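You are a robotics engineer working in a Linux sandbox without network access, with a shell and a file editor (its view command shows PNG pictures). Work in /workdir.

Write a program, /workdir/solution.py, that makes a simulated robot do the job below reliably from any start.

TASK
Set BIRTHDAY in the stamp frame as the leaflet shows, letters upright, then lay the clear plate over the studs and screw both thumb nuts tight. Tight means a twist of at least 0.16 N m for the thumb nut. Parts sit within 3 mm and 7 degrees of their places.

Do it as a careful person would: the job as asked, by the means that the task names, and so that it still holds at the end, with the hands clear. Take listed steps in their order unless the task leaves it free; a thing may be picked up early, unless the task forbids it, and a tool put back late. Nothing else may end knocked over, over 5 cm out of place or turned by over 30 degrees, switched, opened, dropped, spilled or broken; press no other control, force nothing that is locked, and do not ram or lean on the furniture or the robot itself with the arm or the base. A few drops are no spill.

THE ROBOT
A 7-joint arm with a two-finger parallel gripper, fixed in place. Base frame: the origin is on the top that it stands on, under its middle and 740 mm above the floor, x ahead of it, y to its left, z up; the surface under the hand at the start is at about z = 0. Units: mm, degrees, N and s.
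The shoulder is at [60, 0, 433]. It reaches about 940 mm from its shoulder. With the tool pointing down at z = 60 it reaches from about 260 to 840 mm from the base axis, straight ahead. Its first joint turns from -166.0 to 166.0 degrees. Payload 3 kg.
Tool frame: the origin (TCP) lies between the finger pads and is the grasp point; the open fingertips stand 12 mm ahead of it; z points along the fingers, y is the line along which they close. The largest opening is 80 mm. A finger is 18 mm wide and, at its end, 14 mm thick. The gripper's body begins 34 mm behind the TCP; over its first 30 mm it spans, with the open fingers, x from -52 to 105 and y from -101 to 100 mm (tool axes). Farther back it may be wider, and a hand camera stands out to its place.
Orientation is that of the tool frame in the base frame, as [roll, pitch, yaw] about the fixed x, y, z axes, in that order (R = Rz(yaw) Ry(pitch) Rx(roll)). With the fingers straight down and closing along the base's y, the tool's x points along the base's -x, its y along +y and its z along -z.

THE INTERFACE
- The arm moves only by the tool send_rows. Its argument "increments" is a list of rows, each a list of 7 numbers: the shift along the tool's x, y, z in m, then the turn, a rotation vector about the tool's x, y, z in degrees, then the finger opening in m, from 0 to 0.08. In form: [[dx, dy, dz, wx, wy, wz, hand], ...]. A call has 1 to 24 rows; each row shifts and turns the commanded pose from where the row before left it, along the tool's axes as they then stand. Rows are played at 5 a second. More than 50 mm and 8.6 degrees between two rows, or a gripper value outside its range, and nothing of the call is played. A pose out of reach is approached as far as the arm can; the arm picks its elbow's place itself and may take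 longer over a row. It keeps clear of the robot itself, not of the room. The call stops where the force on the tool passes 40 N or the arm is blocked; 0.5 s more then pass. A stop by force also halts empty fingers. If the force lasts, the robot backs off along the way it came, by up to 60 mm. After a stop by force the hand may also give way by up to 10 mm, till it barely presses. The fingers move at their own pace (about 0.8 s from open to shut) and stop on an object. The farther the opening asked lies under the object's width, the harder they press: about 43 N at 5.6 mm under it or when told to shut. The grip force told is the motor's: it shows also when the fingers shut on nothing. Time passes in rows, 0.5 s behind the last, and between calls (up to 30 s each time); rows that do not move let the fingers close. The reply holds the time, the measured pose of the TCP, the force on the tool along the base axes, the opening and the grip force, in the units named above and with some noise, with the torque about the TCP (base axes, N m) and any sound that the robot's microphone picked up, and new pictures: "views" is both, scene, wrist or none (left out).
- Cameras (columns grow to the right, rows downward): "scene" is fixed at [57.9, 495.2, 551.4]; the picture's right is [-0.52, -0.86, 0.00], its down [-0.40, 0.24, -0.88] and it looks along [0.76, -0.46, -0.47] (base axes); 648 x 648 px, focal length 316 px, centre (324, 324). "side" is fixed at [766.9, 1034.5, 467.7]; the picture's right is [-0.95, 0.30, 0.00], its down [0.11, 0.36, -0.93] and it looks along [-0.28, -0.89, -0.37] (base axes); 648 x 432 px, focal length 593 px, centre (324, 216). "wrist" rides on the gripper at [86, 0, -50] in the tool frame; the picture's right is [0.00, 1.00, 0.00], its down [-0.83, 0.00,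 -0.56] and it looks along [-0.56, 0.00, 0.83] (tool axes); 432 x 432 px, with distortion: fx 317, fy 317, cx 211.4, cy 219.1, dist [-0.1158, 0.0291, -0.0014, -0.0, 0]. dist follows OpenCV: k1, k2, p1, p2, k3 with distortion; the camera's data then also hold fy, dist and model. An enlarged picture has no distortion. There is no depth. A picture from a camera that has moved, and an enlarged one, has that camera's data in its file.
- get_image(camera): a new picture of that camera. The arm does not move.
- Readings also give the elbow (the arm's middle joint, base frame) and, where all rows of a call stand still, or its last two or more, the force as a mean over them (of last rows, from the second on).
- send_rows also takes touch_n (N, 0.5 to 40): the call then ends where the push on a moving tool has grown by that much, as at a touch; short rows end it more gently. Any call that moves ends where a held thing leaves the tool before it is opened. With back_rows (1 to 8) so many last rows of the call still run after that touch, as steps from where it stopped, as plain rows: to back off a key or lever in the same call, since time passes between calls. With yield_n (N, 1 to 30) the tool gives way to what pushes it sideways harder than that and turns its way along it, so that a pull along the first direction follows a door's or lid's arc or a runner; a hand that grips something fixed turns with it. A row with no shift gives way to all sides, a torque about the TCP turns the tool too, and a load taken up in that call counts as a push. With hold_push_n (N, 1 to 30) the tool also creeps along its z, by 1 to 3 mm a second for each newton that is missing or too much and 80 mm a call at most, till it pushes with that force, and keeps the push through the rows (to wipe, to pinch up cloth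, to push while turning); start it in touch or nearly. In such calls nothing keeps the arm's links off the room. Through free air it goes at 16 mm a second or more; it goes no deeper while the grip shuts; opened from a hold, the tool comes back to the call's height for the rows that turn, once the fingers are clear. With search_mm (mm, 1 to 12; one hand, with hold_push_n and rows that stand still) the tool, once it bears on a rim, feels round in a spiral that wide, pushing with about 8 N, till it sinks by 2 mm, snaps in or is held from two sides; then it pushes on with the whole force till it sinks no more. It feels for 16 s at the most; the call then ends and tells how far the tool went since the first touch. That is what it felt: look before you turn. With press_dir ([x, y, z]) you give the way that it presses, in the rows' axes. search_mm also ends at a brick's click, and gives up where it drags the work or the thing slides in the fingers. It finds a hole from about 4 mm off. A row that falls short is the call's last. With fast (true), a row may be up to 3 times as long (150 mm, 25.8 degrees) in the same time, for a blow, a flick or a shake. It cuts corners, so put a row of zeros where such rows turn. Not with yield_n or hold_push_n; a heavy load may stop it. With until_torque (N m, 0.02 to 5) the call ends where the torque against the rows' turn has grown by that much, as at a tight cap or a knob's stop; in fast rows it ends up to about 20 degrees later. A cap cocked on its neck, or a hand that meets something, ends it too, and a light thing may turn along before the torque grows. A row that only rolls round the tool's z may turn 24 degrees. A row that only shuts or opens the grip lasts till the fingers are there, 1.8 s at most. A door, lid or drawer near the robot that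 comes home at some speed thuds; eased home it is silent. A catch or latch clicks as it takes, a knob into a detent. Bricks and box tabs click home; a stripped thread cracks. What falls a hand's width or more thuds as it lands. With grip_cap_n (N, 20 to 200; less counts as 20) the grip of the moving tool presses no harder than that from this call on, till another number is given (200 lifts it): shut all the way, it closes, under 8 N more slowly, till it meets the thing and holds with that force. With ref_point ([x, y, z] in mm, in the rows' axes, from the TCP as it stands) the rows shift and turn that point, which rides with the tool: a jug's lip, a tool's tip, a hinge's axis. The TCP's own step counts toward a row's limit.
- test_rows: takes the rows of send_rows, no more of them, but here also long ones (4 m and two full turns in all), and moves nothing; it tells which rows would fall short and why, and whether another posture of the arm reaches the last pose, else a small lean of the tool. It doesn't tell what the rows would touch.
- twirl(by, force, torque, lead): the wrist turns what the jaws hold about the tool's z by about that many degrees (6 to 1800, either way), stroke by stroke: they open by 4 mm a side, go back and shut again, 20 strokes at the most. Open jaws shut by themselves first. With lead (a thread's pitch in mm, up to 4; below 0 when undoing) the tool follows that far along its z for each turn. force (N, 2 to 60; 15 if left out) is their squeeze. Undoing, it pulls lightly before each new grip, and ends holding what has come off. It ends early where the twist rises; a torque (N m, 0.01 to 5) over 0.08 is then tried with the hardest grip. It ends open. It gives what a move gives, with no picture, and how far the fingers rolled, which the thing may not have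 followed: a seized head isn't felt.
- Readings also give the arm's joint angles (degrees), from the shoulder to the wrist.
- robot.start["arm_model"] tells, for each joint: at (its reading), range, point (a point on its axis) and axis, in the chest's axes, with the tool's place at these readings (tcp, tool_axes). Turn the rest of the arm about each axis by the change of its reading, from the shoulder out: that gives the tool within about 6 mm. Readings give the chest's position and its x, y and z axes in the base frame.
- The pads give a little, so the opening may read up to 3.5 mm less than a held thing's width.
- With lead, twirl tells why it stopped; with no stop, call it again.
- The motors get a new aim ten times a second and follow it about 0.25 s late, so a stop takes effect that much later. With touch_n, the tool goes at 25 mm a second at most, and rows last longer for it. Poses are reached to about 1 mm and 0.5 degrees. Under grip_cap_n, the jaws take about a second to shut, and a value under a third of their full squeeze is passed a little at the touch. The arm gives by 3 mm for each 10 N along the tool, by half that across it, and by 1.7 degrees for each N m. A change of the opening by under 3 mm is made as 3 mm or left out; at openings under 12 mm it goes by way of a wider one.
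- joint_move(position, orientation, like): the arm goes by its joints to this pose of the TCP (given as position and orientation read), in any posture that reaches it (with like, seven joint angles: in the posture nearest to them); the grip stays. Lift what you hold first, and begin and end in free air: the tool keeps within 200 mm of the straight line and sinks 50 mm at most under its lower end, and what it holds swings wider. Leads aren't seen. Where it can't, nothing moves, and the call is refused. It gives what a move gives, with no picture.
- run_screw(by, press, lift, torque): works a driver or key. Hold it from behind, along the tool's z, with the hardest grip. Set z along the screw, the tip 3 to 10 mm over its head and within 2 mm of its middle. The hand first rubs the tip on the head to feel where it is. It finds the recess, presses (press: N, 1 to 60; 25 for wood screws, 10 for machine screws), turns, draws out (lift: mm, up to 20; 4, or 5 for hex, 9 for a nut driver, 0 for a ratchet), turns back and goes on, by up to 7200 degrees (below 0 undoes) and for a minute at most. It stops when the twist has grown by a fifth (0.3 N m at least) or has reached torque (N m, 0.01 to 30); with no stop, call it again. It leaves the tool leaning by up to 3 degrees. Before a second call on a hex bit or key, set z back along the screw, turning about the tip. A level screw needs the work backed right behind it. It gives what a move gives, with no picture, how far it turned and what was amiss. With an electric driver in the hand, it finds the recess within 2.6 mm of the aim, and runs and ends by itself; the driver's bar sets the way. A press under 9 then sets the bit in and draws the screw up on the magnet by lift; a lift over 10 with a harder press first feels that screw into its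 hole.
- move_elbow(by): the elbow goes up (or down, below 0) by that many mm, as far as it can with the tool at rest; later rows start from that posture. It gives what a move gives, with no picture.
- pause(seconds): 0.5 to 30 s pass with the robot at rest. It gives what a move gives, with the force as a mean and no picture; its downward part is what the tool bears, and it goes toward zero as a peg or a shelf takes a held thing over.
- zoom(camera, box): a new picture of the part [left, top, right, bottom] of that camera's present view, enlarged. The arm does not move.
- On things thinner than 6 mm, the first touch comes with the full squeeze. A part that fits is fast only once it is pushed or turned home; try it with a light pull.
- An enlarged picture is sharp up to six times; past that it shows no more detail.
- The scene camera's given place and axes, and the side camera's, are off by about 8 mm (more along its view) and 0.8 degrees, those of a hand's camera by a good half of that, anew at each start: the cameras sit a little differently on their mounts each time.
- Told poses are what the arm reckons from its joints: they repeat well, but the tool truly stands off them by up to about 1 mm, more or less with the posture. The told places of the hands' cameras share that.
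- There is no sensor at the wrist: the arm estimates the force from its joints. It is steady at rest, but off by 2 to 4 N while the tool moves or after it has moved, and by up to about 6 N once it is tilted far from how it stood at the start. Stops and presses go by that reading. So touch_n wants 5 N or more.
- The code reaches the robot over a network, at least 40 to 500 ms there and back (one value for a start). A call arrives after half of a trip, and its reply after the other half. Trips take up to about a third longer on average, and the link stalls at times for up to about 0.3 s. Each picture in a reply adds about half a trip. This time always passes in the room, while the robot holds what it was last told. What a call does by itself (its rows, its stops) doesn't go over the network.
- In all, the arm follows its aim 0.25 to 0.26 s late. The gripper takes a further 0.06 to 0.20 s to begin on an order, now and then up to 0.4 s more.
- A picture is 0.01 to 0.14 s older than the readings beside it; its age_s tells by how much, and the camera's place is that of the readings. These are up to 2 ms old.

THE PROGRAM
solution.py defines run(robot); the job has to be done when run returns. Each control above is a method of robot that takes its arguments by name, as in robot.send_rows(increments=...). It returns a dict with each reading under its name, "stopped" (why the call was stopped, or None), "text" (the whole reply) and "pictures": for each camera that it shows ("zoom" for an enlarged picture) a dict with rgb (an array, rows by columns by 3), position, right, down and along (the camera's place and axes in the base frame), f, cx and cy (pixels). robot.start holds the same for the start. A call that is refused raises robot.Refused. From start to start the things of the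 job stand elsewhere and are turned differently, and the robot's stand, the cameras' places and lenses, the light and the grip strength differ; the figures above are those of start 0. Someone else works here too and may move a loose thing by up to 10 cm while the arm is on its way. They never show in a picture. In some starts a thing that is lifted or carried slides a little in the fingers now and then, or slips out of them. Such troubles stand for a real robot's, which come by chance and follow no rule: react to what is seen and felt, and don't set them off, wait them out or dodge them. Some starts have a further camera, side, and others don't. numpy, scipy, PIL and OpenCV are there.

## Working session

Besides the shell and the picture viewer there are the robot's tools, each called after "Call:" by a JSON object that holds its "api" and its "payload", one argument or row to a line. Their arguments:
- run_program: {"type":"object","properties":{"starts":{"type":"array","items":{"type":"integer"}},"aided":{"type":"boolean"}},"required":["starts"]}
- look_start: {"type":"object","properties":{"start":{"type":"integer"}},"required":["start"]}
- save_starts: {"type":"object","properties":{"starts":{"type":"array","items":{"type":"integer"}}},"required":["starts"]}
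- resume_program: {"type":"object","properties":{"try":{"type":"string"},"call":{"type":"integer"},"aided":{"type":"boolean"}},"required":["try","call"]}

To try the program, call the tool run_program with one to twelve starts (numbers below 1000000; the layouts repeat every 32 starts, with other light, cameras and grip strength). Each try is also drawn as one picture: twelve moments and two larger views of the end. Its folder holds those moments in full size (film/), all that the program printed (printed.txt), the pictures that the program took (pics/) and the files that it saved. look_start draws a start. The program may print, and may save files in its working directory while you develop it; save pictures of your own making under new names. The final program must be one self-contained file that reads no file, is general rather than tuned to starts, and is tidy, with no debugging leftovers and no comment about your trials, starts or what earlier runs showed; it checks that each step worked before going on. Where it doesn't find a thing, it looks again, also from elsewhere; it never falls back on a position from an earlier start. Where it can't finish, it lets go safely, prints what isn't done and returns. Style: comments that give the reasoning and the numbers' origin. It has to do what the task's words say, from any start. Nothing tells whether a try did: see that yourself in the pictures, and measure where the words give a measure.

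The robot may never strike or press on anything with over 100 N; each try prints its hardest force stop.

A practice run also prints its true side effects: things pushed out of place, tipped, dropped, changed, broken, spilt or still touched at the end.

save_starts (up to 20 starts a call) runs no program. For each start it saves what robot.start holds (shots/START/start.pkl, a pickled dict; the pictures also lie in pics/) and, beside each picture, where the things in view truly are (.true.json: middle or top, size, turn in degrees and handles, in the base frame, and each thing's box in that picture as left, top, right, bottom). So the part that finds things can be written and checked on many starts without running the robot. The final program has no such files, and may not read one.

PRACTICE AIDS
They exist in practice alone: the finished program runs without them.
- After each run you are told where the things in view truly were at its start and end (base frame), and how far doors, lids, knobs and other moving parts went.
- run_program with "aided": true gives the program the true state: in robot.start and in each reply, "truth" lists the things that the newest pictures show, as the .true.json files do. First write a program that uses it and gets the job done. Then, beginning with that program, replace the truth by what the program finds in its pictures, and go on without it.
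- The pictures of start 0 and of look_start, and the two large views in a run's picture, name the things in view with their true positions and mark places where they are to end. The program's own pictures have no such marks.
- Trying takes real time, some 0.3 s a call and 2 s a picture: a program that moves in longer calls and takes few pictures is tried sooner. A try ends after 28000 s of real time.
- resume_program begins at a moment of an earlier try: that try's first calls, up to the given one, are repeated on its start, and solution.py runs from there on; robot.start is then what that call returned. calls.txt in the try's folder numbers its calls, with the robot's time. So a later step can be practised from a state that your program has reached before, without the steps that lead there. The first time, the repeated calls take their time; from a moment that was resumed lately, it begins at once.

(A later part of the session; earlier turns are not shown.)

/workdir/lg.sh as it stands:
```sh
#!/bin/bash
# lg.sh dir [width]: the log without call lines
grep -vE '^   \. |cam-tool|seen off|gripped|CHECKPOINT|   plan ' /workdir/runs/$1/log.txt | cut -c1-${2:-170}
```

Call:
{"api": "run_program", "payload": {
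  "starts": [20,22,24,25,26,27,28,30,31,13,17,1],
  "aided": true
}}

```text
start 20: the program ran to its end; ended at 1500 s after 966 calls; force stops 0; side effects: none; picture: runs/035_start20/film.png
truly, at the start (base frame, mm): teal letter peg middle [239.0, 738.0, 17.0], turned -55.0 degrees; red letter peg middle [303.0, 450.0, 17.0], turned -117.0 degrees; pink letter peg middle [135.0, 698.0, 17.0], turned -83.0 degrees; green letter peg middle [68.0, 565.0, 17.0], turned -25.0 degrees; purple letter peg middle [150.0, 657.0, 17.0], turned 175.0 degrees; yellow letter peg middle [325.0, 728.0, 17.0], turned 130.0 degrees; orange letter peg middle [34.0, 460.0, 17.0], turned 129.0 degrees; blue letter peg middle [106.0, 306.0, 17.0], turned -100.0 degrees; clear clamp plate middle [380.0, 508.0, 21.0], turned -90.0 degrees; thumb nut middle [191.0, 352.0, 7.0], turned -119.0 degrees; thumb nut middle [442.0, 533.0, 7.0], turned 175.0 degrees
truly, at the end (base frame, mm): teal letter peg middle [254.0, 314.0, 25.0], turned -90.0 degrees; red letter peg middle [255.0, 382.0, 25.0], turned -90.0 degrees; pink letter peg middle [254.0, 263.0, 25.0], turned -90.0 degrees; green letter peg middle [255.0, 331.0, 25.0], turned -90.0 degrees; purple letter peg middle [254.0, 280.0, 25.0], turned -90.0 degrees; yellow letter peg middle [255.0, 348.0, 25.0], turned -90.0 degrees; orange letter peg middle [255.0, 365.0, 25.0], turned -90.0 degrees; blue letter peg middle [254.0, 297.0, 25.0], turned -90.0 degrees; clear clamp plate middle [255.0, 323.0, 44.0], turned -91.0 degrees; thumb nut middle [255.0, 237.0, 54.0], turned -86.0 degrees; thumb nut middle [255.0, 409.0, 54.0], turned -152.0 degrees; stamp frame middle [255.0, 323.0, 34.0], turned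 -90.0 degrees; clamp board middle [380.0, 453.0, 9.0], turned -90.0 degrees; grey letter peg middle [273.0, 603.0, 23.0], turned -90.0 degrees; letter rack middle [240.0, 603.0, 9.0], turned -90.0 degrees; brown letter peg middle [207.0, 643.0, 23.0], turned -90.0 degrees
The first nut is tight: the pads slipped on it at about 0.24 N m.
The second nut is tight: the pads slipped on it at about 0.26 N m.
BIRTHDAY is set, the plate is on and both nuts are tight.

start 22: the program ran to its end; ended at 1362 s after 905 calls; force stops 0; side effects: none; picture: runs/035_start22/film.png
truly, at the start (base frame, mm): teal letter peg middle [334.0, 652.0, 17.0], turned 109.0 degrees; red letter peg middle [389.0, 676.0, 17.0], turned -119.0 degrees; pink letter peg middle [80.0, 422.0, 17.0], turned 129.0 degrees; green letter peg middle [132.0, 606.0, 17.0], turned -21.0 degrees; purple letter peg middle [317.0, 434.0, 17.0], turned 105.0 degrees; yellow letter peg middle [376.0, 590.0, 17.0], turned -108.0 degrees; orange letter peg middle [315.0, 556.0, 17.0], turned -117.0 degrees; blue letter peg middle [151.0, 373.0, 17.0], turned 99.0 degrees; clear clamp plate middle [390.0, 430.0, 21.0], turned -92.0 degrees; thumb nut middle [94.0, 369.0, 7.0], turned -58.0 degrees; thumb nut middle [380.0, 132.0, 7.0], turned 146.0 degrees; green brush head middle [385.0, -33.0, 34.0], turned 90.0 degrees; red brush head middle [385.0, -80.0, 34.0], turned 90.0 degrees; stamp frame middle [255.0, 273.0, 34.0], turned -90.0 degrees; birthday stamp leaflet middle [562.0, 426.0, 133.0], turned -89.0 degrees; clamp board middle [389.0, 375.0, 9.0], turned -92.0 degrees
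truly, at the end (base frame, mm): teal letter peg middle [255.0, 264.0, 25.0], turned -90.0 degrees; red letter peg middle [256.0, 332.0, 25.0], turned -90.0 degrees; pink letter peg middle [254.0, 214.0, 25.0], turned -90.0 degrees; green letter peg middle [255.0, 281.0, 25.0], turned -90.0 degrees; purple letter peg middle [255.0, 231.0, 25.0], turned -90.0 degrees; yellow letter peg middle [255.0, 298.0, 25.0], turned -90.0 degrees; orange letter peg middle [256.0, 315.0, 25.0], turned -90.0 degrees; blue letter peg middle [255.0, 247.0, 25.0], turned -90.0 degrees; clear clamp plate middle [255.0, 274.0, 44.0], turned -90.0 degrees; thumb nut middle [255.0, 359.0, 54.0], turned -21.0 degrees; thumb nut middle [255.0, 187.0, 54.0], turned 120.0 degrees; stamp frame middle [255.0, 273.0, 34.0], turned -90.0 degrees; clamp board middle [389.0, 375.0, 9.0], turned -92.0 degrees; grey letter peg middle [273.0, 553.0, 23.0], turned -90.0 degrees; letter rack middle [240.0, 553.0, 9.0], turned -90.0 degrees; brown letter peg middle [207.0, 593.0, 23.0], turned -90.0 degrees
The first nut is tight: the pads slipped on it at about 0.29 N m.
The second nut is tight: the pads slipped on it at about 0.30 N m.
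BIRTHDAY is set, the plate is on and both nuts are tight.

start 24: the program ran to its end; ended at 1250 s after 822 calls; force stops 0; side effects: none; picture: runs/035_start24/film.png
truly, at the start (base frame, mm): teal letter peg middle [369.0, 167.0, 17.0], turned 18.0 degrees; red letter peg middle [392.0, 279.0, 17.0], turned -100.0 degrees; pink letter peg middle [567.0, 136.0, 17.0], turned -144.0 degrees; green letter peg middle [415.0, 448.0, 17.0], turned 65.0 degrees; purple letter peg middle [708.0, 419.0, 17.0], turned 49.0 degrees; yellow letter peg middle [449.0, 157.0, 17.0], turned 147.0 degrees; orange letter peg middle [528.0, 392.0, 17.0], turned -138.0 degrees; blue letter peg middle [770.0, 244.0, 17.0], turned -83.0 degrees; clear clamp plate middle [663.0, 125.0, 21.0], turned -135.0 degrees; thumb nut middle [432.0, -24.0, 7.0], turned -73.0 degrees; thumb nut middle [386.0, -76.0, 7.0], turned 38.0 degrees; green brush head middle [320.0, -225.0, 34.0], turned 45.0 degrees; red brush head middle [286.0, -258.0, 34.0], turned 45.0 degrees; stamp frame middle [444.0, 83.0, 34.0], turned -135.0 degrees; blue brush head middle [253.0, -291.0, 34.0], turned 45.0 degrees; birthday stamp leaflet middle [748.0, -13.0, 133.0], turned -133.0 degrees
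truly, at the end (base frame, mm): teal letter peg middle [438.0, 78.0, 25.0], turned -135.0 degrees; red letter peg middle [486.0, 125.0, 25.0], turned -135.0 degrees; pink letter peg middle [401.0, 42.0, 25.0], turned -135.0 degrees; green letter peg middle [450.0, 90.0, 25.0], turned -135.0 degrees; purple letter peg middle [413.0, 54.0, 25.0], turned -135.0 degrees; yellow letter peg middle [462.0, 101.0, 25.0], turned -135.0 degrees; orange letter peg middle [474.0, 113.0, 25.0], turned -135.0 degrees; blue letter peg middle [426.0, 66.0, 25.0], turned -135.0 degrees; clear clamp plate middle [444.0, 83.0, 44.0], turned -135.0 degrees; thumb nut middle [383.0, 23.0, 54.0], turned -86.0 degrees; thumb nut middle [505.0, 144.0, 54.0], turned -14.0 degrees; stamp frame middle [444.0, 83.0, 34.0], turned -135.0 degrees; clamp board middle [624.0, 86.0, 9.0], turned -135.0 degrees; grey letter peg middle [654.0, 268.0, 23.0], turned -135.0 degrees; letter rack middle [631.0, 292.0, 9.0], turned -135.0 degrees; brown letter peg middle [636.0, 343.0, 23.0], turned -135.0 degrees
The first nut is tight: the pads slipped on it at about 0.28 N m.
The second nut is tight: the pads slipped on it at about 0.27 N m.
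BIRTHDAY is set, the plate is on and both nuts are tight.

start 25: the program ran to its end; ended at 1610 s after 876 calls; force stops 0; side effects: none; picture: runs/035_start25/film.png
truly, at the start (base frame, mm): teal letter peg middle [382.0, 232.0, 17.0], turned 122.0 degrees; red letter peg middle [418.0, 194.0, 17.0], turned -87.0 degrees; pink letter peg middle [509.0, 343.0, 17.0], turned 97.0 degrees; green letter peg middle [487.0, 447.0, 17.0], turned -177.0 degrees; purple letter peg middle [472.0, 319.0, 17.0], turned 149.0 degrees; yellow letter peg middle [51.0, 367.0, 17.0], turned -111.0 degrees; orange letter peg middle [554.0, 307.0, 17.0], turned -3.0 degrees; blue letter peg middle [516.0, 699.0, 17.0], turned -70.0 degrees; clear clamp plate middle [265.0, 488.0, 21.0], turned 49.0 degrees; thumb nut middle [161.0, 357.0, 7.0], turned 90.0 degrees; thumb nut middle [375.0, 562.0, 16.0], turned -16.0 degrees; grey letter peg middle [265.0, 368.0, 23.0], turned 45.0 degrees; letter rack middle [288.0, 345.0, 9.0], turned 45.0 degrees; brown letter peg middle [283.0, 293.0, 23.0], turned 45.0 degrees; clamp board middle [301.0, 530.0, 9.0], turned 49.0 degrees; birthday stamp leaflet middle [213.0, 700.0, 133.0], turned 43.0 degrees
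truly, at the end (base frame, mm): teal letter peg middle [481.0, 559.0, 25.0], turned 46.0 degrees; red letter peg middle [433.0, 511.0, 25.0], turned 45.0 degrees; pink letter peg middle [517.0, 595.0, 25.0], turned 45.0 degrees; green letter peg middle [469.0, 547.0, 25.0], turned 46.0 degrees; purple letter peg middle [505.0, 583.0, 25.0], turned 46.0 degrees; yellow letter peg middle [457.0, 535.0, 25.0], turned 45.0 degrees; orange letter peg middle [445.0, 523.0, 25.0], turned 45.0 degrees; blue letter peg middle [493.0, 571.0, 25.0], turned 45.0 degrees; clear clamp plate middle [475.0, 553.0, 44.0], turned 45.0 degrees; thumb nut middle [536.0, 614.0, 54.0], turned 148.0 degrees; thumb nut middle [414.0, 493.0, 54.0], turned 2.0 degrees; stamp frame middle [475.0, 553.0, 34.0], turned 45.0 degrees; green brush head middle [599.0, 861.0, 34.0], turned -135.0 degrees; brush stand middle [716.0, 794.0, 20.0], turned 45.0 degrees; clamp board middle [301.0, 530.0, 9.0], turned 49.0 degrees; red brush head middle [633.0, 895.0, 34.0], turned -135.0 degrees
The first nut is tight: the pads slipped on it at about 0.26 N m.
The second nut is tight: the pads slipped on it at about 0.26 N m.
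BIRTHDAY is set, the plate is on and both nuts are tight.

start 26: the program ran to its end; ended at 352 s after 172 calls; force stops 0; side effects: none; picture: runs/035_start26/film.png
truly, at the start (base frame, mm): teal letter peg middle [357.0, 719.0, 17.0], turned 87.0 degrees; red letter peg middle [40.0, 578.0, 17.0], turned -87.0 degrees; pink letter peg middle [267.0, 687.0, 17.0], turned -11.0 degrees; green letter peg middle [242.0, 773.0, 17.0], turned -86.0 degrees; purple letter peg middle [240.0, 645.0, 17.0], turned -116.0 degrees; yellow letter peg middle [64.0, 324.0, 17.0], turned -99.0 degrees; orange letter peg middle [277.0, 286.0, 17.0], turned 146.0 degrees; blue letter peg middle [426.0, 757.0, 17.0], turned 107.0 degrees; clear clamp plate middle [330.0, 558.0, 21.0], turned -90.0 degrees; thumb nut middle [395.0, 466.0, 7.0], turned 171.0 degrees; thumb nut middle [274.0, 228.0, 7.0], turned 36.0 degrees; stamp frame middle [205.0, 373.0, 34.0], turned -90.0 degrees; green brush head middle [335.0, 67.0, 34.0], turned 90.0 degrees; birthday stamp leaflet middle [521.0, 470.0, 133.0], turned -90.0 degrees; red brush head middle [335.0, 20.0, 34.0], turned 90.0 degrees; brush stand middle [205.0, 33.0, 20.0], turned -90.0 degrees
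truly, at the end (base frame, mm): teal letter peg middle [357.0, 719.0, 17.0], turned 87.0 degrees; red letter peg middle [40.0, 578.0, 17.0], turned -87.0 degrees; pink letter peg middle [205.0, 312.0, 25.0], turned -90.0 degrees; green letter peg middle [242.0, 773.0, 17.0], turned -86.0 degrees; purple letter peg middle [205.0, 329.0, 25.0], turned -90.0 degrees; yellow letter peg middle [64.0, 324.0, 17.0], turned -99.0 degrees; orange letter peg middle [277.0, 286.0, 17.0], turned 146.0 degrees; blue letter peg middle [426.0, 757.0, 17.0], turned 107.0 degrees; clear clamp plate middle [330.0, 558.0, 21.0], turned -90.0 degrees; thumb nut middle [395.0, 466.0, 7.0], turned 171.0 degrees; thumb nut middle [274.0, 228.0, 7.0], turned 36.0 degrees; birthday stamp leaflet middle [521.0, 470.0, 133.0], turned -90.0 degrees; clamp board middle [330.0, 503.0, 9.0], turned -90.0 degrees; grey letter peg middle [150.0, 655.0, 23.0], turned -98.0 degrees; letter rack middle [117.0, 659.0, 9.0], turned -98.0 degrees; brown letter peg middle [89.0, 703.0, 23.0], turned -98.0 degrees
Not done: set the word, lay the plate, tighten both nuts. The reason: the peg D cannot be gripped where it is.

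start 27: the program ran to its end; ended at 1569 s after 904 calls; force stops 0; side effects: none; picture: runs/035_start27/film.png
truly, at the start (base frame, mm): teal letter peg middle [21.0, 626.0, 17.0], turned 77.0 degrees; red letter peg middle [358.0, 625.0, 17.0], turned -51.0 degrees; pink letter peg middle [135.0, 662.0, 17.0], turned -80.0 degrees; green letter peg middle [103.0, 618.0, 17.0], turned 7.0 degrees; purple letter peg middle [149.0, 606.0, 17.0], turned -159.0 degrees; yellow letter peg middle [304.0, 588.0, 17.0], turned -90.0 degrees; orange letter peg middle [398.0, 635.0, 17.0], turned -168.0 degrees; blue letter peg middle [109.0, 355.0, 17.0], turned 14.0 degrees; clear clamp plate middle [380.0, 458.0, 21.0], turned -90.0 degrees; thumb nut middle [141.0, 418.0, 7.0], turned -107.0 degrees; thumb nut middle [348.0, 151.0, 7.0], turned -126.0 degrees; brown letter peg middle [207.0, 593.0, 23.0], turned -90.0 degrees; grey letter peg middle [273.0, 553.0, 23.0], turned -90.0 degrees; letter rack middle [240.0, 553.0, 9.0], turned -90.0 degrees; clamp board middle [380.0, 403.0, 9.0], turned -90.0 degrees; stamp frame middle [255.0, 273.0, 34.0], turned -90.0 degrees
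truly, at the end (base frame, mm): teal letter peg middle [256.0, 264.0, 25.0], turned -90.0 degrees; red letter peg middle [255.0, 332.0, 25.0], turned -90.0 degrees; pink letter peg middle [255.0, 213.0, 25.0], turned -90.0 degrees; green letter peg middle [256.0, 281.0, 25.0], turned -89.0 degrees; purple letter peg middle [256.0, 231.0, 25.0], turned -90.0 degrees; yellow letter peg middle [256.0, 298.0, 25.0], turned -90.0 degrees; orange letter peg middle [255.0, 315.0, 25.0], turned -90.0 degrees; blue letter peg middle [255.0, 247.0, 25.0], turned -90.0 degrees; clear clamp plate middle [256.0, 272.0, 44.0], turned -90.0 degrees; thumb nut middle [256.0, 187.0, 54.0], turned -83.0 degrees; thumb nut middle [255.0, 359.0, 54.0], turned -105.0 degrees; stamp frame middle [255.0, 273.0, 34.0], turned -90.0 degrees; clamp board middle [380.0, 402.0, 9.0], turned -90.0 degrees; grey letter peg middle [273.0, 553.0, 23.0], turned -90.0 degrees; letter rack middle [240.0, 553.0, 9.0], turned -90.0 degrees; brown letter peg middle [207.0, 593.0, 23.0], turned -90.0 degrees
The first nut is tight: the pads slipped on it at about 0.24 N m.
The second nut is tight: the pads slipped on it at about 0.27 N m.
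BIRTHDAY is set, the plate is on and both nuts are tight.

start 28: the program ran to its end; ended at 591 s after 301 calls; force stops 0; side effects: none; picture: runs/035_start28/film.png
truly, at the start (base frame, mm): teal letter peg middle [434.0, -47.0, 17.0], turned -31.0 degrees; red letter peg middle [492.0, -41.0, 17.0], turned -169.0 degrees; pink letter peg middle [351.0, 167.0, 17.0], turned 83.0 degrees; green letter peg middle [462.0, -123.0, 17.0], turned 59.0 degrees; purple letter peg middle [624.0, -69.0, 17.0], turned 111.0 degrees; yellow letter peg middle [435.0, 236.0, 17.0], turned -145.0 degrees; orange letter peg middle [557.0, 165.0, 17.0], turned 107.0 degrees; blue letter peg middle [873.0, 208.0, 17.0], turned -70.0 degrees; clear clamp plate middle [593.0, 230.0, 21.0], turned 0.0 degrees; thumb nut middle [777.0, 213.0, 16.0], turned -114.0 degrees; thumb nut middle [693.0, 29.0, 7.0], turned -179.0 degrees; birthday stamp leaflet middle [582.0, 384.0, 133.0], turned 1.0 degrees; grey letter peg middle [497.0, 123.0, 23.0], turned 0.0 degrees; brown letter peg middle [457.0, 57.0, 23.0], turned 0.0 degrees; letter rack middle [497.0, 90.0, 9.0], turned 0.0 degrees; clamp board middle [648.0, 230.0, 9.0], turned 0.0 degrees
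truly, at the end (base frame, mm): teal letter peg middle [434.0, -47.0, 17.0], turned -31.0 degrees; red letter peg middle [718.0, 105.0, 25.0], turned 0.0 degrees; pink letter peg middle [351.0, 167.0, 17.0], turned 83.0 degrees; green letter peg middle [462.0, -123.0, 17.0], turned 59.0 degrees; purple letter peg middle [624.0, -69.0, 17.0], turned 111.0 degrees; yellow letter peg middle [435.0, 236.0, 17.0], turned -145.0 degrees; orange letter peg middle [557.0, 168.0, 8.0], turned -151.0 degrees; blue letter peg middle [873.0, 208.0, 17.0], turned -70.0 degrees; clear clamp plate middle [593.0, 230.0, 21.0], turned 0.0 degrees; thumb nut middle [777.0, 213.0, 16.0], turned -114.0 degrees; thumb nut middle [693.0, 29.0, 7.0], turned -179.0 degrees; grey letter peg middle [498.0, 123.0, 23.0], turned 0.0 degrees; clamp board middle [648.0, 230.0, 9.0], turned 0.0 degrees; letter rack middle [498.0, 90.0, 9.0], turned 0.0 degrees; birthday stamp leaflet middle [582.0, 384.0, 133.0], turned 1.0 degrees; brown letter peg middle [458.0, 58.0, 23.0], turned 0.0 degrees
Not done: set the word, lay the plate, tighten both nuts. The reason: the fingers met something 7 mm short of the peg I.

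start 30: the program ran to its end; ended at 1952 s after 1144 calls; force stops 0; side effects: none; picture: runs/035_start30/film.png
truly, at the start (base frame, mm): teal letter peg middle [303.0, 752.0, 17.0], turned 67.0 degrees; red letter peg middle [14.0, 409.0, 17.0], turned -143.0 degrees; pink letter peg middle [400.0, 678.0, 17.0], turned -122.0 degrees; green letter peg middle [115.0, 486.0, 17.0], turned -24.0 degrees; purple letter peg middle [314.0, 689.0, 17.0], turned 45.0 degrees; yellow letter peg middle [38.0, 677.0, 17.0], turned 173.0 degrees; orange letter peg middle [23.0, 615.0, 17.0], turned -64.0 degrees; blue letter peg middle [255.0, 301.0, 17.0], turned -1.0 degrees; clear clamp plate middle [330.0, 508.0, 21.0], turned -90.0 degrees; thumb nut middle [385.0, 371.0, 7.0], turned 159.0 degrees; thumb nut middle [370.0, 180.0, 7.0], turned -137.0 degrees; birthday stamp leaflet middle [519.0, 355.0, 133.0], turned -91.0 degrees; green brush head middle [335.0, 17.0, 34.0], turned 90.0 degrees; clamp board middle [330.0, 453.0, 9.0], turned -90.0 degrees; stamp frame middle [205.0, 323.0, 34.0], turned -90.0 degrees; red brush head middle [335.0, -30.0, 34.0], turned 90.0 degrees
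truly, at the end (base frame, mm): teal letter peg middle [205.0, 314.0, 25.0], turned -93.0 degrees; red letter peg middle [205.0, 382.0, 25.0], turned -92.0 degrees; pink letter peg middle [205.0, 262.0, 25.0], turned -90.0 degrees; green letter peg middle [205.0, 331.0, 25.0], turned -93.0 degrees; purple letter peg middle [205.0, 279.0, 25.0], turned -90.0 degrees; yellow letter peg middle [204.0, 347.0, 25.0], turned -90.0 degrees; orange letter peg middle [204.0, 365.0, 25.0], turned -91.0 degrees; blue letter peg middle [204.0, 296.0, 25.0], turned -90.0 degrees; clear clamp plate middle [204.0, 323.0, 44.0], turned 90.0 degrees; thumb nut middle [204.0, 236.0, 54.0], turned -13.0 degrees; thumb nut middle [205.0, 408.0, 54.0], turned 143.0 degrees; stamp frame middle [205.0, 322.0, 34.0], turned -90.0 degrees; clamp board middle [331.0, 453.0, 9.0], turned -90.0 degrees; grey letter peg middle [222.0, 603.0, 23.0], turned -90.0 degrees; letter rack middle [189.0, 603.0, 9.0], turned -90.0 degrees; brown letter peg middle [157.0, 643.0, 23.0], turned -90.0 degrees
The first nut is tight: the pads slipped on it at about 0.25 N m.
The second nut is tight: the pads slipped on it at about 0.26 N m.
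BIRTHDAY is set, the plate is on and both nuts are tight.

start 31: the program ran to its end; ended at 2266 s after 1187 calls; force stops 0; side effects: letter e tipped; letter e was pushed out of place; picture: runs/035_start31/film.png
truly, at the start (base frame, mm): teal letter peg middle [156.0, 703.0, 17.0], turned -111.0 degrees; red letter peg middle [101.0, 362.0, 17.0], turned 43.0 degrees; pink letter peg middle [203.0, 693.0, 17.0], turned -48.0 degrees; green letter peg middle [53.0, 377.0, 17.0], turned -136.0 degrees; purple letter peg middle [409.0, 648.0, 17.0], turned 124.0 degrees; yellow letter peg middle [171.0, 402.0, 17.0], turned 123.0 degrees; orange letter peg middle [98.0, 636.0, 17.0], turned -143.0 degrees; blue letter peg middle [308.0, 408.0, 17.0], turned 120.0 degrees; clear clamp plate middle [385.0, 464.0, 21.0], turned -90.0 degrees; thumb nut middle [172.0, 306.0, 7.0], turned 9.0 degrees; thumb nut middle [351.0, 189.0, 7.0], turned 147.0 degrees; brown letter peg middle [207.0, 593.0, 23.0], turned -90.0 degrees; grey letter peg middle [273.0, 553.0, 23.0], turned -90.0 degrees; letter rack middle [240.0, 553.0, 9.0], turned -90.0 degrees
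truly, at the end (base frame, mm): teal letter peg middle [255.0, 265.0, 25.0], turned -91.0 degrees; red letter peg middle [255.0, 332.0, 25.0], turned -90.0 degrees; pink letter peg middle [255.0, 213.0, 25.0], turned -90.0 degrees; green letter peg middle [255.0, 281.0, 25.0], turned -90.0 degrees; purple letter peg middle [255.0, 230.0, 25.0], turned -90.0 degrees; yellow letter peg middle [255.0, 298.0, 25.0], turned -90.0 degrees; orange letter peg middle [255.0, 316.0, 25.0], turned -90.0 degrees; blue letter peg middle [255.0, 247.0, 25.0], turned -90.0 degrees; clear clamp plate middle [255.0, 273.0, 44.0], turned -90.0 degrees; thumb nut middle [255.0, 187.0, 54.0], turned 67.0 degrees; thumb nut middle [255.0, 359.0, 54.0], turned 156.0 degrees; stamp frame middle [255.0, 273.0, 34.0], turned -90.0 degrees; clamp board middle [385.0, 409.0, 9.0], turned -90.0 degrees; grey letter peg middle [273.0, 553.0, 23.0], turned -90.0 degrees; letter rack middle [240.0, 553.0, 9.0], turned -90.0 degrees; birthday stamp leaflet middle [543.0, 418.0, 133.0], turned -89.0 degrees
The first nut is tight: the pads slipped on it at about 0.28 N m.
The second nut is tight: the pads slipped on it at about 0.28 N m.
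BIRTHDAY is set, the plate is on and both nuts are tight.

start 13: the program ran to its end; ended at 1561 s after 855 calls; force stops 0; side effects: none; picture: runs/035_start13/film.png
truly, at the start (base frame, mm): teal letter peg middle [221.0, 411.0, 17.0], turned -124.0 degrees; red letter peg middle [487.0, 214.0, 17.0], turned -23.0 degrees; pink letter peg middle [542.0, 570.0, 17.0], turned -75.0 degrees; green letter peg middle [251.0, 326.0, 17.0], turned 1.0 degrees; purple letter peg middle [520.0, 95.0, 17.0], turned -151.0 degrees; yellow letter peg middle [607.0, 278.0, 17.0], turned 154.0 degrees; orange letter peg middle [478.0, 494.0, 17.0], turned -55.0 degrees; blue letter peg middle [661.0, 295.0, 17.0], turned 7.0 degrees; clear clamp plate middle [413.0, 546.0, 21.0], turned 44.0 degrees; thumb nut middle [516.0, 533.0, 7.0], turned 111.0 degrees; thumb nut middle [642.0, 397.0, 7.0], turned 68.0 degrees; brown letter peg middle [425.0, 293.0, 23.0], turned 45.0 degrees; letter rack middle [430.0, 345.0, 9.0], turned 45.0 degrees; grey letter peg middle [406.0, 368.0, 23.0], turned 45.0 degrees
truly, at the end (base frame, mm): teal letter peg middle [623.0, 559.0, 25.0], turned 45.0 degrees; red letter peg middle [575.0, 512.0, 25.0], turned 45.0 degrees; pink letter peg middle [660.0, 595.0, 25.0], turned 45.0 degrees; green letter peg middle [611.0, 547.0, 25.0], turned 45.0 degrees; purple letter peg middle [647.0, 583.0, 25.0], turned 45.0 degrees; yellow letter peg middle [599.0, 535.0, 25.0], turned 45.0 degrees; orange letter peg middle [587.0, 524.0, 25.0], turned 45.0 degrees; blue letter peg middle [635.0, 571.0, 25.0], turned 45.0 degrees; clear clamp plate middle [617.0, 554.0, 44.0], turned -135.0 degrees; thumb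 nut middle [556.0, 493.0, 54.0], turned -2.0 degrees; thumb nut middle [678.0, 614.0, 54.0], turned -113.0 degrees; stamp frame middle [617.0, 553.0, 34.0], turned 45.0 degrees; clamp board middle [453.0, 584.0, 9.0], turned 44.0 degrees; birthday stamp leaflet middle [373.0, 741.0, 133.0], turned 49.0 degrees; grey letter peg middle [406.0, 368.0, 23.0], turned 45.0 degrees; letter rack middle [430.0, 345.0, 9.0], turned 45.0 degrees
The first nut is tight: the pads slipped on it at about 0.27 N m.
The second nut is tight: the pads slipped on it at about 0.26 N m.
BIRTHDAY is set, the plate is on and both nuts are tight.

start 17: the program ran to its end; ended at 1449 s after 765 calls; force stops 0; side effects: none; picture: runs/035_start17/film.png
truly, at the start (base frame, mm): teal letter peg middle [694.0, 209.0, 17.0], turned -113.0 degrees; red letter peg middle [481.0, 34.0, 17.0], turned -147.0 degrees; pink letter peg middle [628.0, 5.0, 17.0], turned 116.0 degrees; green letter peg middle [413.0, 206.0, 17.0], turned -152.0 degrees; purple letter peg middle [392.0, 133.0, 17.0], turned -72.0 degrees; yellow letter peg middle [727.0, -27.0, 17.0], turned -71.0 degrees; orange letter peg middle [697.0, 50.0, 17.0], turned 161.0 degrees; blue letter peg middle [533.0, -16.0, 17.0], turned 25.0 degrees; clear clamp plate middle [707.0, 305.0, 21.0], turned -5.0 degrees; thumb nut middle [444.0, 299.0, 7.0], turned 73.0 degrees; thumb nut middle [761.0, 88.0, 7.0], turned 8.0 degrees; brown letter peg middle [508.0, 107.0, 23.0], turned 0.0 degrees; grey letter peg middle [548.0, 173.0, 23.0], turned 0.0 degrees; letter rack middle [548.0, 140.0, 9.0], turned 0.0 degrees; stamp frame middle [828.0, 155.0, 34.0], turned 0.0 degrees
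truly, at the end (base frame, mm): teal letter peg middle [836.0, 155.0, 25.0], turned 0.0 degrees; red letter peg middle [768.0, 155.0, 25.0], turned 0.0 degrees; pink letter peg middle [887.0, 155.0, 25.0], turned 0.0 degrees; green letter peg middle [819.0, 155.0, 25.0], turned 0.0 degrees; purple letter peg middle [870.0, 155.0, 25.0], turned 0.0 degrees; yellow letter peg middle [802.0, 155.0, 25.0], turned 0.0 degrees; orange letter peg middle [785.0, 155.0, 25.0], turned 0.0 degrees; blue letter peg middle [853.0, 155.0, 25.0], turned 0.0 degrees; clear clamp plate middle [828.0, 155.0, 44.0], turned 180.0 degrees; thumb nut middle [914.0, 155.0, 54.0], turned 68.0 degrees; thumb nut middle [742.0, 155.0, 54.0], turned -77.0 degrees; stamp frame middle [828.0, 155.0, 34.0], turned 0.0 degrees; clamp board middle [761.0, 300.0, 9.0], turned -5.0 degrees; grey letter peg middle [548.0, 173.0, 23.0], turned 0.0 degrees; letter rack middle [548.0, 140.0, 9.0], turned 0.0 degrees; birthday stamp leaflet middle [715.0, 469.0, 133.0], turned -1.0 degrees
The first nut is tight: the pads slipped on it at about 0.29 N m.
The second nut is tight: the pads slipped on it at about 0.29 N m.
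BIRTHDAY is set, the plate is on and both nuts are tight.

start 1: the program ran to its end; ended at 963 s after 469 calls; force stops 0; side effects: none; picture: runs/035_start1/film.png
truly, at the start (base frame, mm): teal letter peg middle [675.0, 315.0, 17.0], turned 36.0 degrees; red letter peg middle [398.0, 333.0, 17.0], turned -150.0 degrees; pink letter peg middle [696.0, 289.0, 17.0], turned -148.0 degrees; green letter peg middle [456.0, 515.0, 17.0], turned -23.0 degrees; purple letter peg middle [593.0, 455.0, 17.0], turned -68.0 degrees; yellow letter peg middle [397.0, 245.0, 17.0], turned 101.0 degrees; orange letter peg middle [612.0, 246.0, 17.0], turned -64.0 degrees; blue letter peg middle [444.0, 435.0, 17.0], turned 157.0 degrees; clear clamp plate middle [592.0, 126.0, 21.0], turned -135.0 degrees; thumb nut middle [298.0, -64.0, 7.0], turned 59.0 degrees; thumb nut middle [602.0, 49.0, 7.0], turned -76.0 degrees; birthday stamp leaflet middle [717.0, -22.0, 133.0], turned -136.0 degrees; clamp board middle [553.0, 87.0, 9.0], turned -135.0 degrees; stamp frame middle [373.0, 83.0, 34.0], turned -135.0 degrees; grey letter peg middle [580.0, 271.0, 23.0], turned -134.0 degrees; letter rack middle [556.0, 294.0, 9.0], turned -134.0 degrees
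truly, at the end (base frame, mm): teal letter peg middle [366.0, 77.0, 25.0], turned -135.0 degrees; red letter peg middle [414.0, 125.0, 25.0], turned -135.0 degrees; pink letter peg middle [330.0, 41.0, 25.0], turned -136.0 degrees; green letter peg middle [378.0, 89.0, 25.0], turned -135.0 degrees; purple letter peg middle [342.0, 53.0, 25.0], turned -135.0 degrees; yellow letter peg middle [390.0, 101.0, 25.0], turned -136.0 degrees; orange letter peg middle [402.0, 113.0, 25.0], turned -135.0 degrees; blue letter peg middle [354.0, 65.0, 25.0], turned -135.0 degrees; clear clamp plate middle [497.0, 109.0, 3.0], turned -136.0 degrees; thumb nut middle [298.0, -64.0, 7.0], turned 59.0 degrees; thumb nut middle [602.0, 49.0, 7.0], turned -76.0 degrees; stamp frame middle [372.0, 83.0, 34.0], turned -135.0 degrees; clamp board middle [553.0, 87.0, 9.0], turned -135.0 degrees; grey letter peg middle [580.0, 271.0, 23.0], turned -134.0 degrees; letter rack middle [556.0, 294.0, 9.0], turned -134.0 degrees; birthday stamp leaflet middle [717.0, -22.0, 133.0], turned -136.0 degrees
Not done: lay the plate, tighten both nuts. The reason: the plate cannot be gripped where it is.
```

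```bash
cd /workdir && for s in 26 28 1 31; do echo "=== $s"; ./lg.sh 035_start$s 170 | grep "TROUBLE\|FORCED\|UNTWIST\|fits\|stage\|Not done"; done
```

```text
=== 26
=== 28
FORCED DROP peg B [520.1 -23.7 107.5] 3 30
TROUBLE forced drop
FORCED DROP peg I [627.1 143.5 108.2] 6 21
TROUBLE forced drop
   fits peg I [(0.65, 103), (0.8, 82), (0.53, 101), (0.62, 80), (0.66, 80), (0.58, 104), (0.53, 98), (0.58, 82)]
MOVE peg I stage cost 3.7 width 22 tool in part [-13.79   0.    -3.57] lean 1 4 start 1.6 end 0.1 place 0.0 cpu 30
TROUBLE the fingers met something 7 mm short of the peg I
   fits peg I [(0.67, 99), (0.78, 83), (0.54, 108), (0.67, 79), (0.57, 100), (0.54, 99), (0.62, 83)]
MOVE peg I stage cost 4.0 width 22 tool in part [-13.79   0.    -3.57] lean 3 4 start 1.9 end 0.1 place 0.0 cpu 39
TROUBLE the fingers met something 8 mm short of the peg I
   fits peg I [(0.78, 83), (0.65, 99), (0.55, 108), (0.65, 80), (0.56, 100), (0.54, 96), (0.59, 83)]
MOVE peg I stage cost 5.5 width 22 tool in part [-13.79   0.    -8.43] lean 16 16 start 3.1 end 0.4 place 0.0 cpu 49
TROUBLE the fingers met something 10 mm short of the peg I
   fits peg I [(0.72, 98), (0.78, 82), (0.62, 84), (0.64, 80), (0.59, 101), (0.58, 93), (0.56, 83)]
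MOVE peg I stage cost 5.7 width 22 tool in part [-13.79   0.    -3.57] lean 2 4 start 3.6 end 0.1 place 0.0 cpu 59
TROUBLE the fingers met something 7 mm short of the peg I
   fits peg I [(0.71, 98), (0.75, 81), (0.57, 107), (0.63, 82), (0.63, 79), (0.59, 100), (0.55, 95), (0.57, 82)]
MOVE peg I stage cost 6.0 width 22 tool in part [-13.79   0.    -3.57] lean 1 4 start 3.9 end 0.1 place 0.0 cpu 69
TROUBLE the fingers met something 7 mm short of the peg I
   fits peg I [(0.68, 98), (0.77, 83), (0.56, 107), (0.6, 100), (0.68, 80), (0.63, 83), (0.56, 94)]
MOVE peg I stage cost 7.4 width 22 tool in part [-13.79   0.    -8.43] lean 17 16 start 5.0 end 0.4 place 0.0 cpu 78
TROUBLE the fingers met something 10 mm short of the peg I
   fits peg I [(0.78, 82), (0.67, 99), (0.62, 80), (0.66, 79), (0.58, 100), (0.55, 94), (0.55, 82)]
MOVE peg I stage cost 7.6 width 22 tool in part [-13.79   0.    -3.57] lean 1 4 start 5.5 end 0.1 place 0.0 cpu 88
TROUBLE the fingers met something 7 mm short of the peg I
=== 1
MOVE peg Y stage cost 0.3 width 16 tool in part [0. 0. 2.] lean 0 0 start 0.0 end 0.0 place 0.0 cpu 20
FORCED DROP peg A [342.5  53.9  82.5] 17 17
TROUBLE forced drop
   fits peg A [(0.62, 98), (0.61, 84), (0.78, 83), (0.76, 97), (0.77, 83), (0.78, 97), (0.78, 83), (0.74, 97)]
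MOVE peg A stage cost 2.7 width 22 tool in part [-6.64  0.   -0.88] lean 48 35 start 1.8 end 0.9 place 0.0 cpu 30
FORCED DROP peg T [411.  265.1  83.2] 8 20
TROUBLE forced drop
FORCED DROP peg I [538.4 202.2 109. ] 3 15
TROUBLE forced drop
FORCED DROP peg B [417.4 126.   83.1] 8 9
TROUBLE forced drop
FORCED DROP plate [382.3  71.5  77.4] 4 9
TROUBLE forced drop
=== 31
FORCED DROP peg D [300.9 387.3  84.2] 4 35
TROUBLE forced drop
FORCED DROP peg H [201.4 507.3  83.9] 5 16
TROUBLE forced drop
   fits peg H [(0.35, 136), (0.91, 84), (0.62, 97)]
MOVE peg H stage cost 0.2 width 22 tool in part [-7.88  0.   -4.61] lean 3 4 start 0.1 end 0.1 place 0.0 cpu 34
   fits peg H [(0.36, 95), (0.59, 87), (0.59, 87), (0.36, 94), (0.85, 83), (0.56, 99), (0.85, 83), (0.57, 99)]
MOVE peg H stage cost 2.4 width 22 tool in part [-6.64  0.   -0.88] lean 48 35 start 1.4 end 0.9 place 0.0 cpu 39
FORCED DROP peg T [256.2 284.5  83. ] 8 10
TROUBLE forced drop
   fits peg T [(0.59, 83), (0.5, 103), (0.48, 62), (0.53, 107), (0.6, 85), (0.48, 103), (0.6, 81), (0.49, 103)]
MOVE peg T stage cost 3.6 width 16 tool in part [ 0.   13.79 -3.57] lean 21 0 start 1.3 end 0.0 place 0.0 cpu 50
TROUBLE the fingers closed to 22.0 mm on the peg T
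   fits peg T [(0.6, 80), (0.49, 99), (0.43, 71), (0.47, 106), (0.47, 73), (0.52, 105), (0.61, 80), (0.52, 100)]
MOVE peg T stage cost 2.8 width 16 tool in part [ 0.   13.79 -3.57] lean 19 0 start 0.5 end 0.0 place 0.0 cpu 57
TROUBLE the fingers closed to 28.0 mm on the peg T
   fits peg T [(0.6, 80), (0.49, 102), (0.42, 67), (0.38, 114), (0.49, 102), (0.58, 80), (0.44, 67), (0.42, 112)]
MOVE peg T stage cost 4.7 width 12 tool in part [  0.    13.79 -21.57] lean 19 0 start 1.7 end 0.0 place 0.0 cpu 65
TROUBLE the fingers met something 7 mm short of the peg T
   fits peg T [(0.56, 101), (0.63, 82), (0.42, 67), (0.41, 108), (0.62, 81), (0.55, 101), (0.67, 98), (0.83, 84)]
MOVE peg T stage cost 0.3 width 22 tool in part [-7.88  0.   -4.61] lean 3 4 start 0.2 end 0.1 place 0.0 cpu 72
   fits peg T [(0.53, 98), (0.88, 83), (0.53, 98), (0.88, 83), (0.82, 83), (0.33, 97)]
MOVE peg T stage cost 2.5 width 22 tool in part [-6.64  0.   -0.88] lean 48 35 start 1.5 end 0.9 place 0.0 cpu 78
FORCED DROP peg R [183.8 385.   84.8] 5 35
TROUBLE forced drop
FORCED DROP peg I [177.5 477.9  83.5] 4 13
TROUBLE forced drop
   fits peg I [(0.56, 118), (0.61, 53), (0.42, 88), (0.4, 91), (0.36, 93), (0.39, 85), (0.43, 66), (0.4, 106)]
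MOVE peg I stage cost 1.6 width 16 tool in part [0.   4.59 0.55] lean 17 35 start 0.4 end 0.9 place 0.0 cpu 100
   fits peg I [(0.79, 80), (0.5, 100), (0.42, 80), (0.39, 96), (0.5, 100), (0.79, 80), (0.79, 80), (0.5, 100)]
MOVE peg I stage cost 2.5 width 16 tool in part [ 0.    6.13 -0.86] lean 29 50 start 1.0 end 1.2 place 0.0 cpu 105
   fits peg I [(0.55, 100), (0.79, 81), (0.55, 100), (0.79, 81), (0.55, 100), (0.78, 81), (0.34, 100), (0.43, 89)]
MOVE peg I stage cost 2.3 width 16 tool in part [0.   4.   0.93] lean 50 29 start 1.3 end 0.7 place 0.0 cpu 109
```

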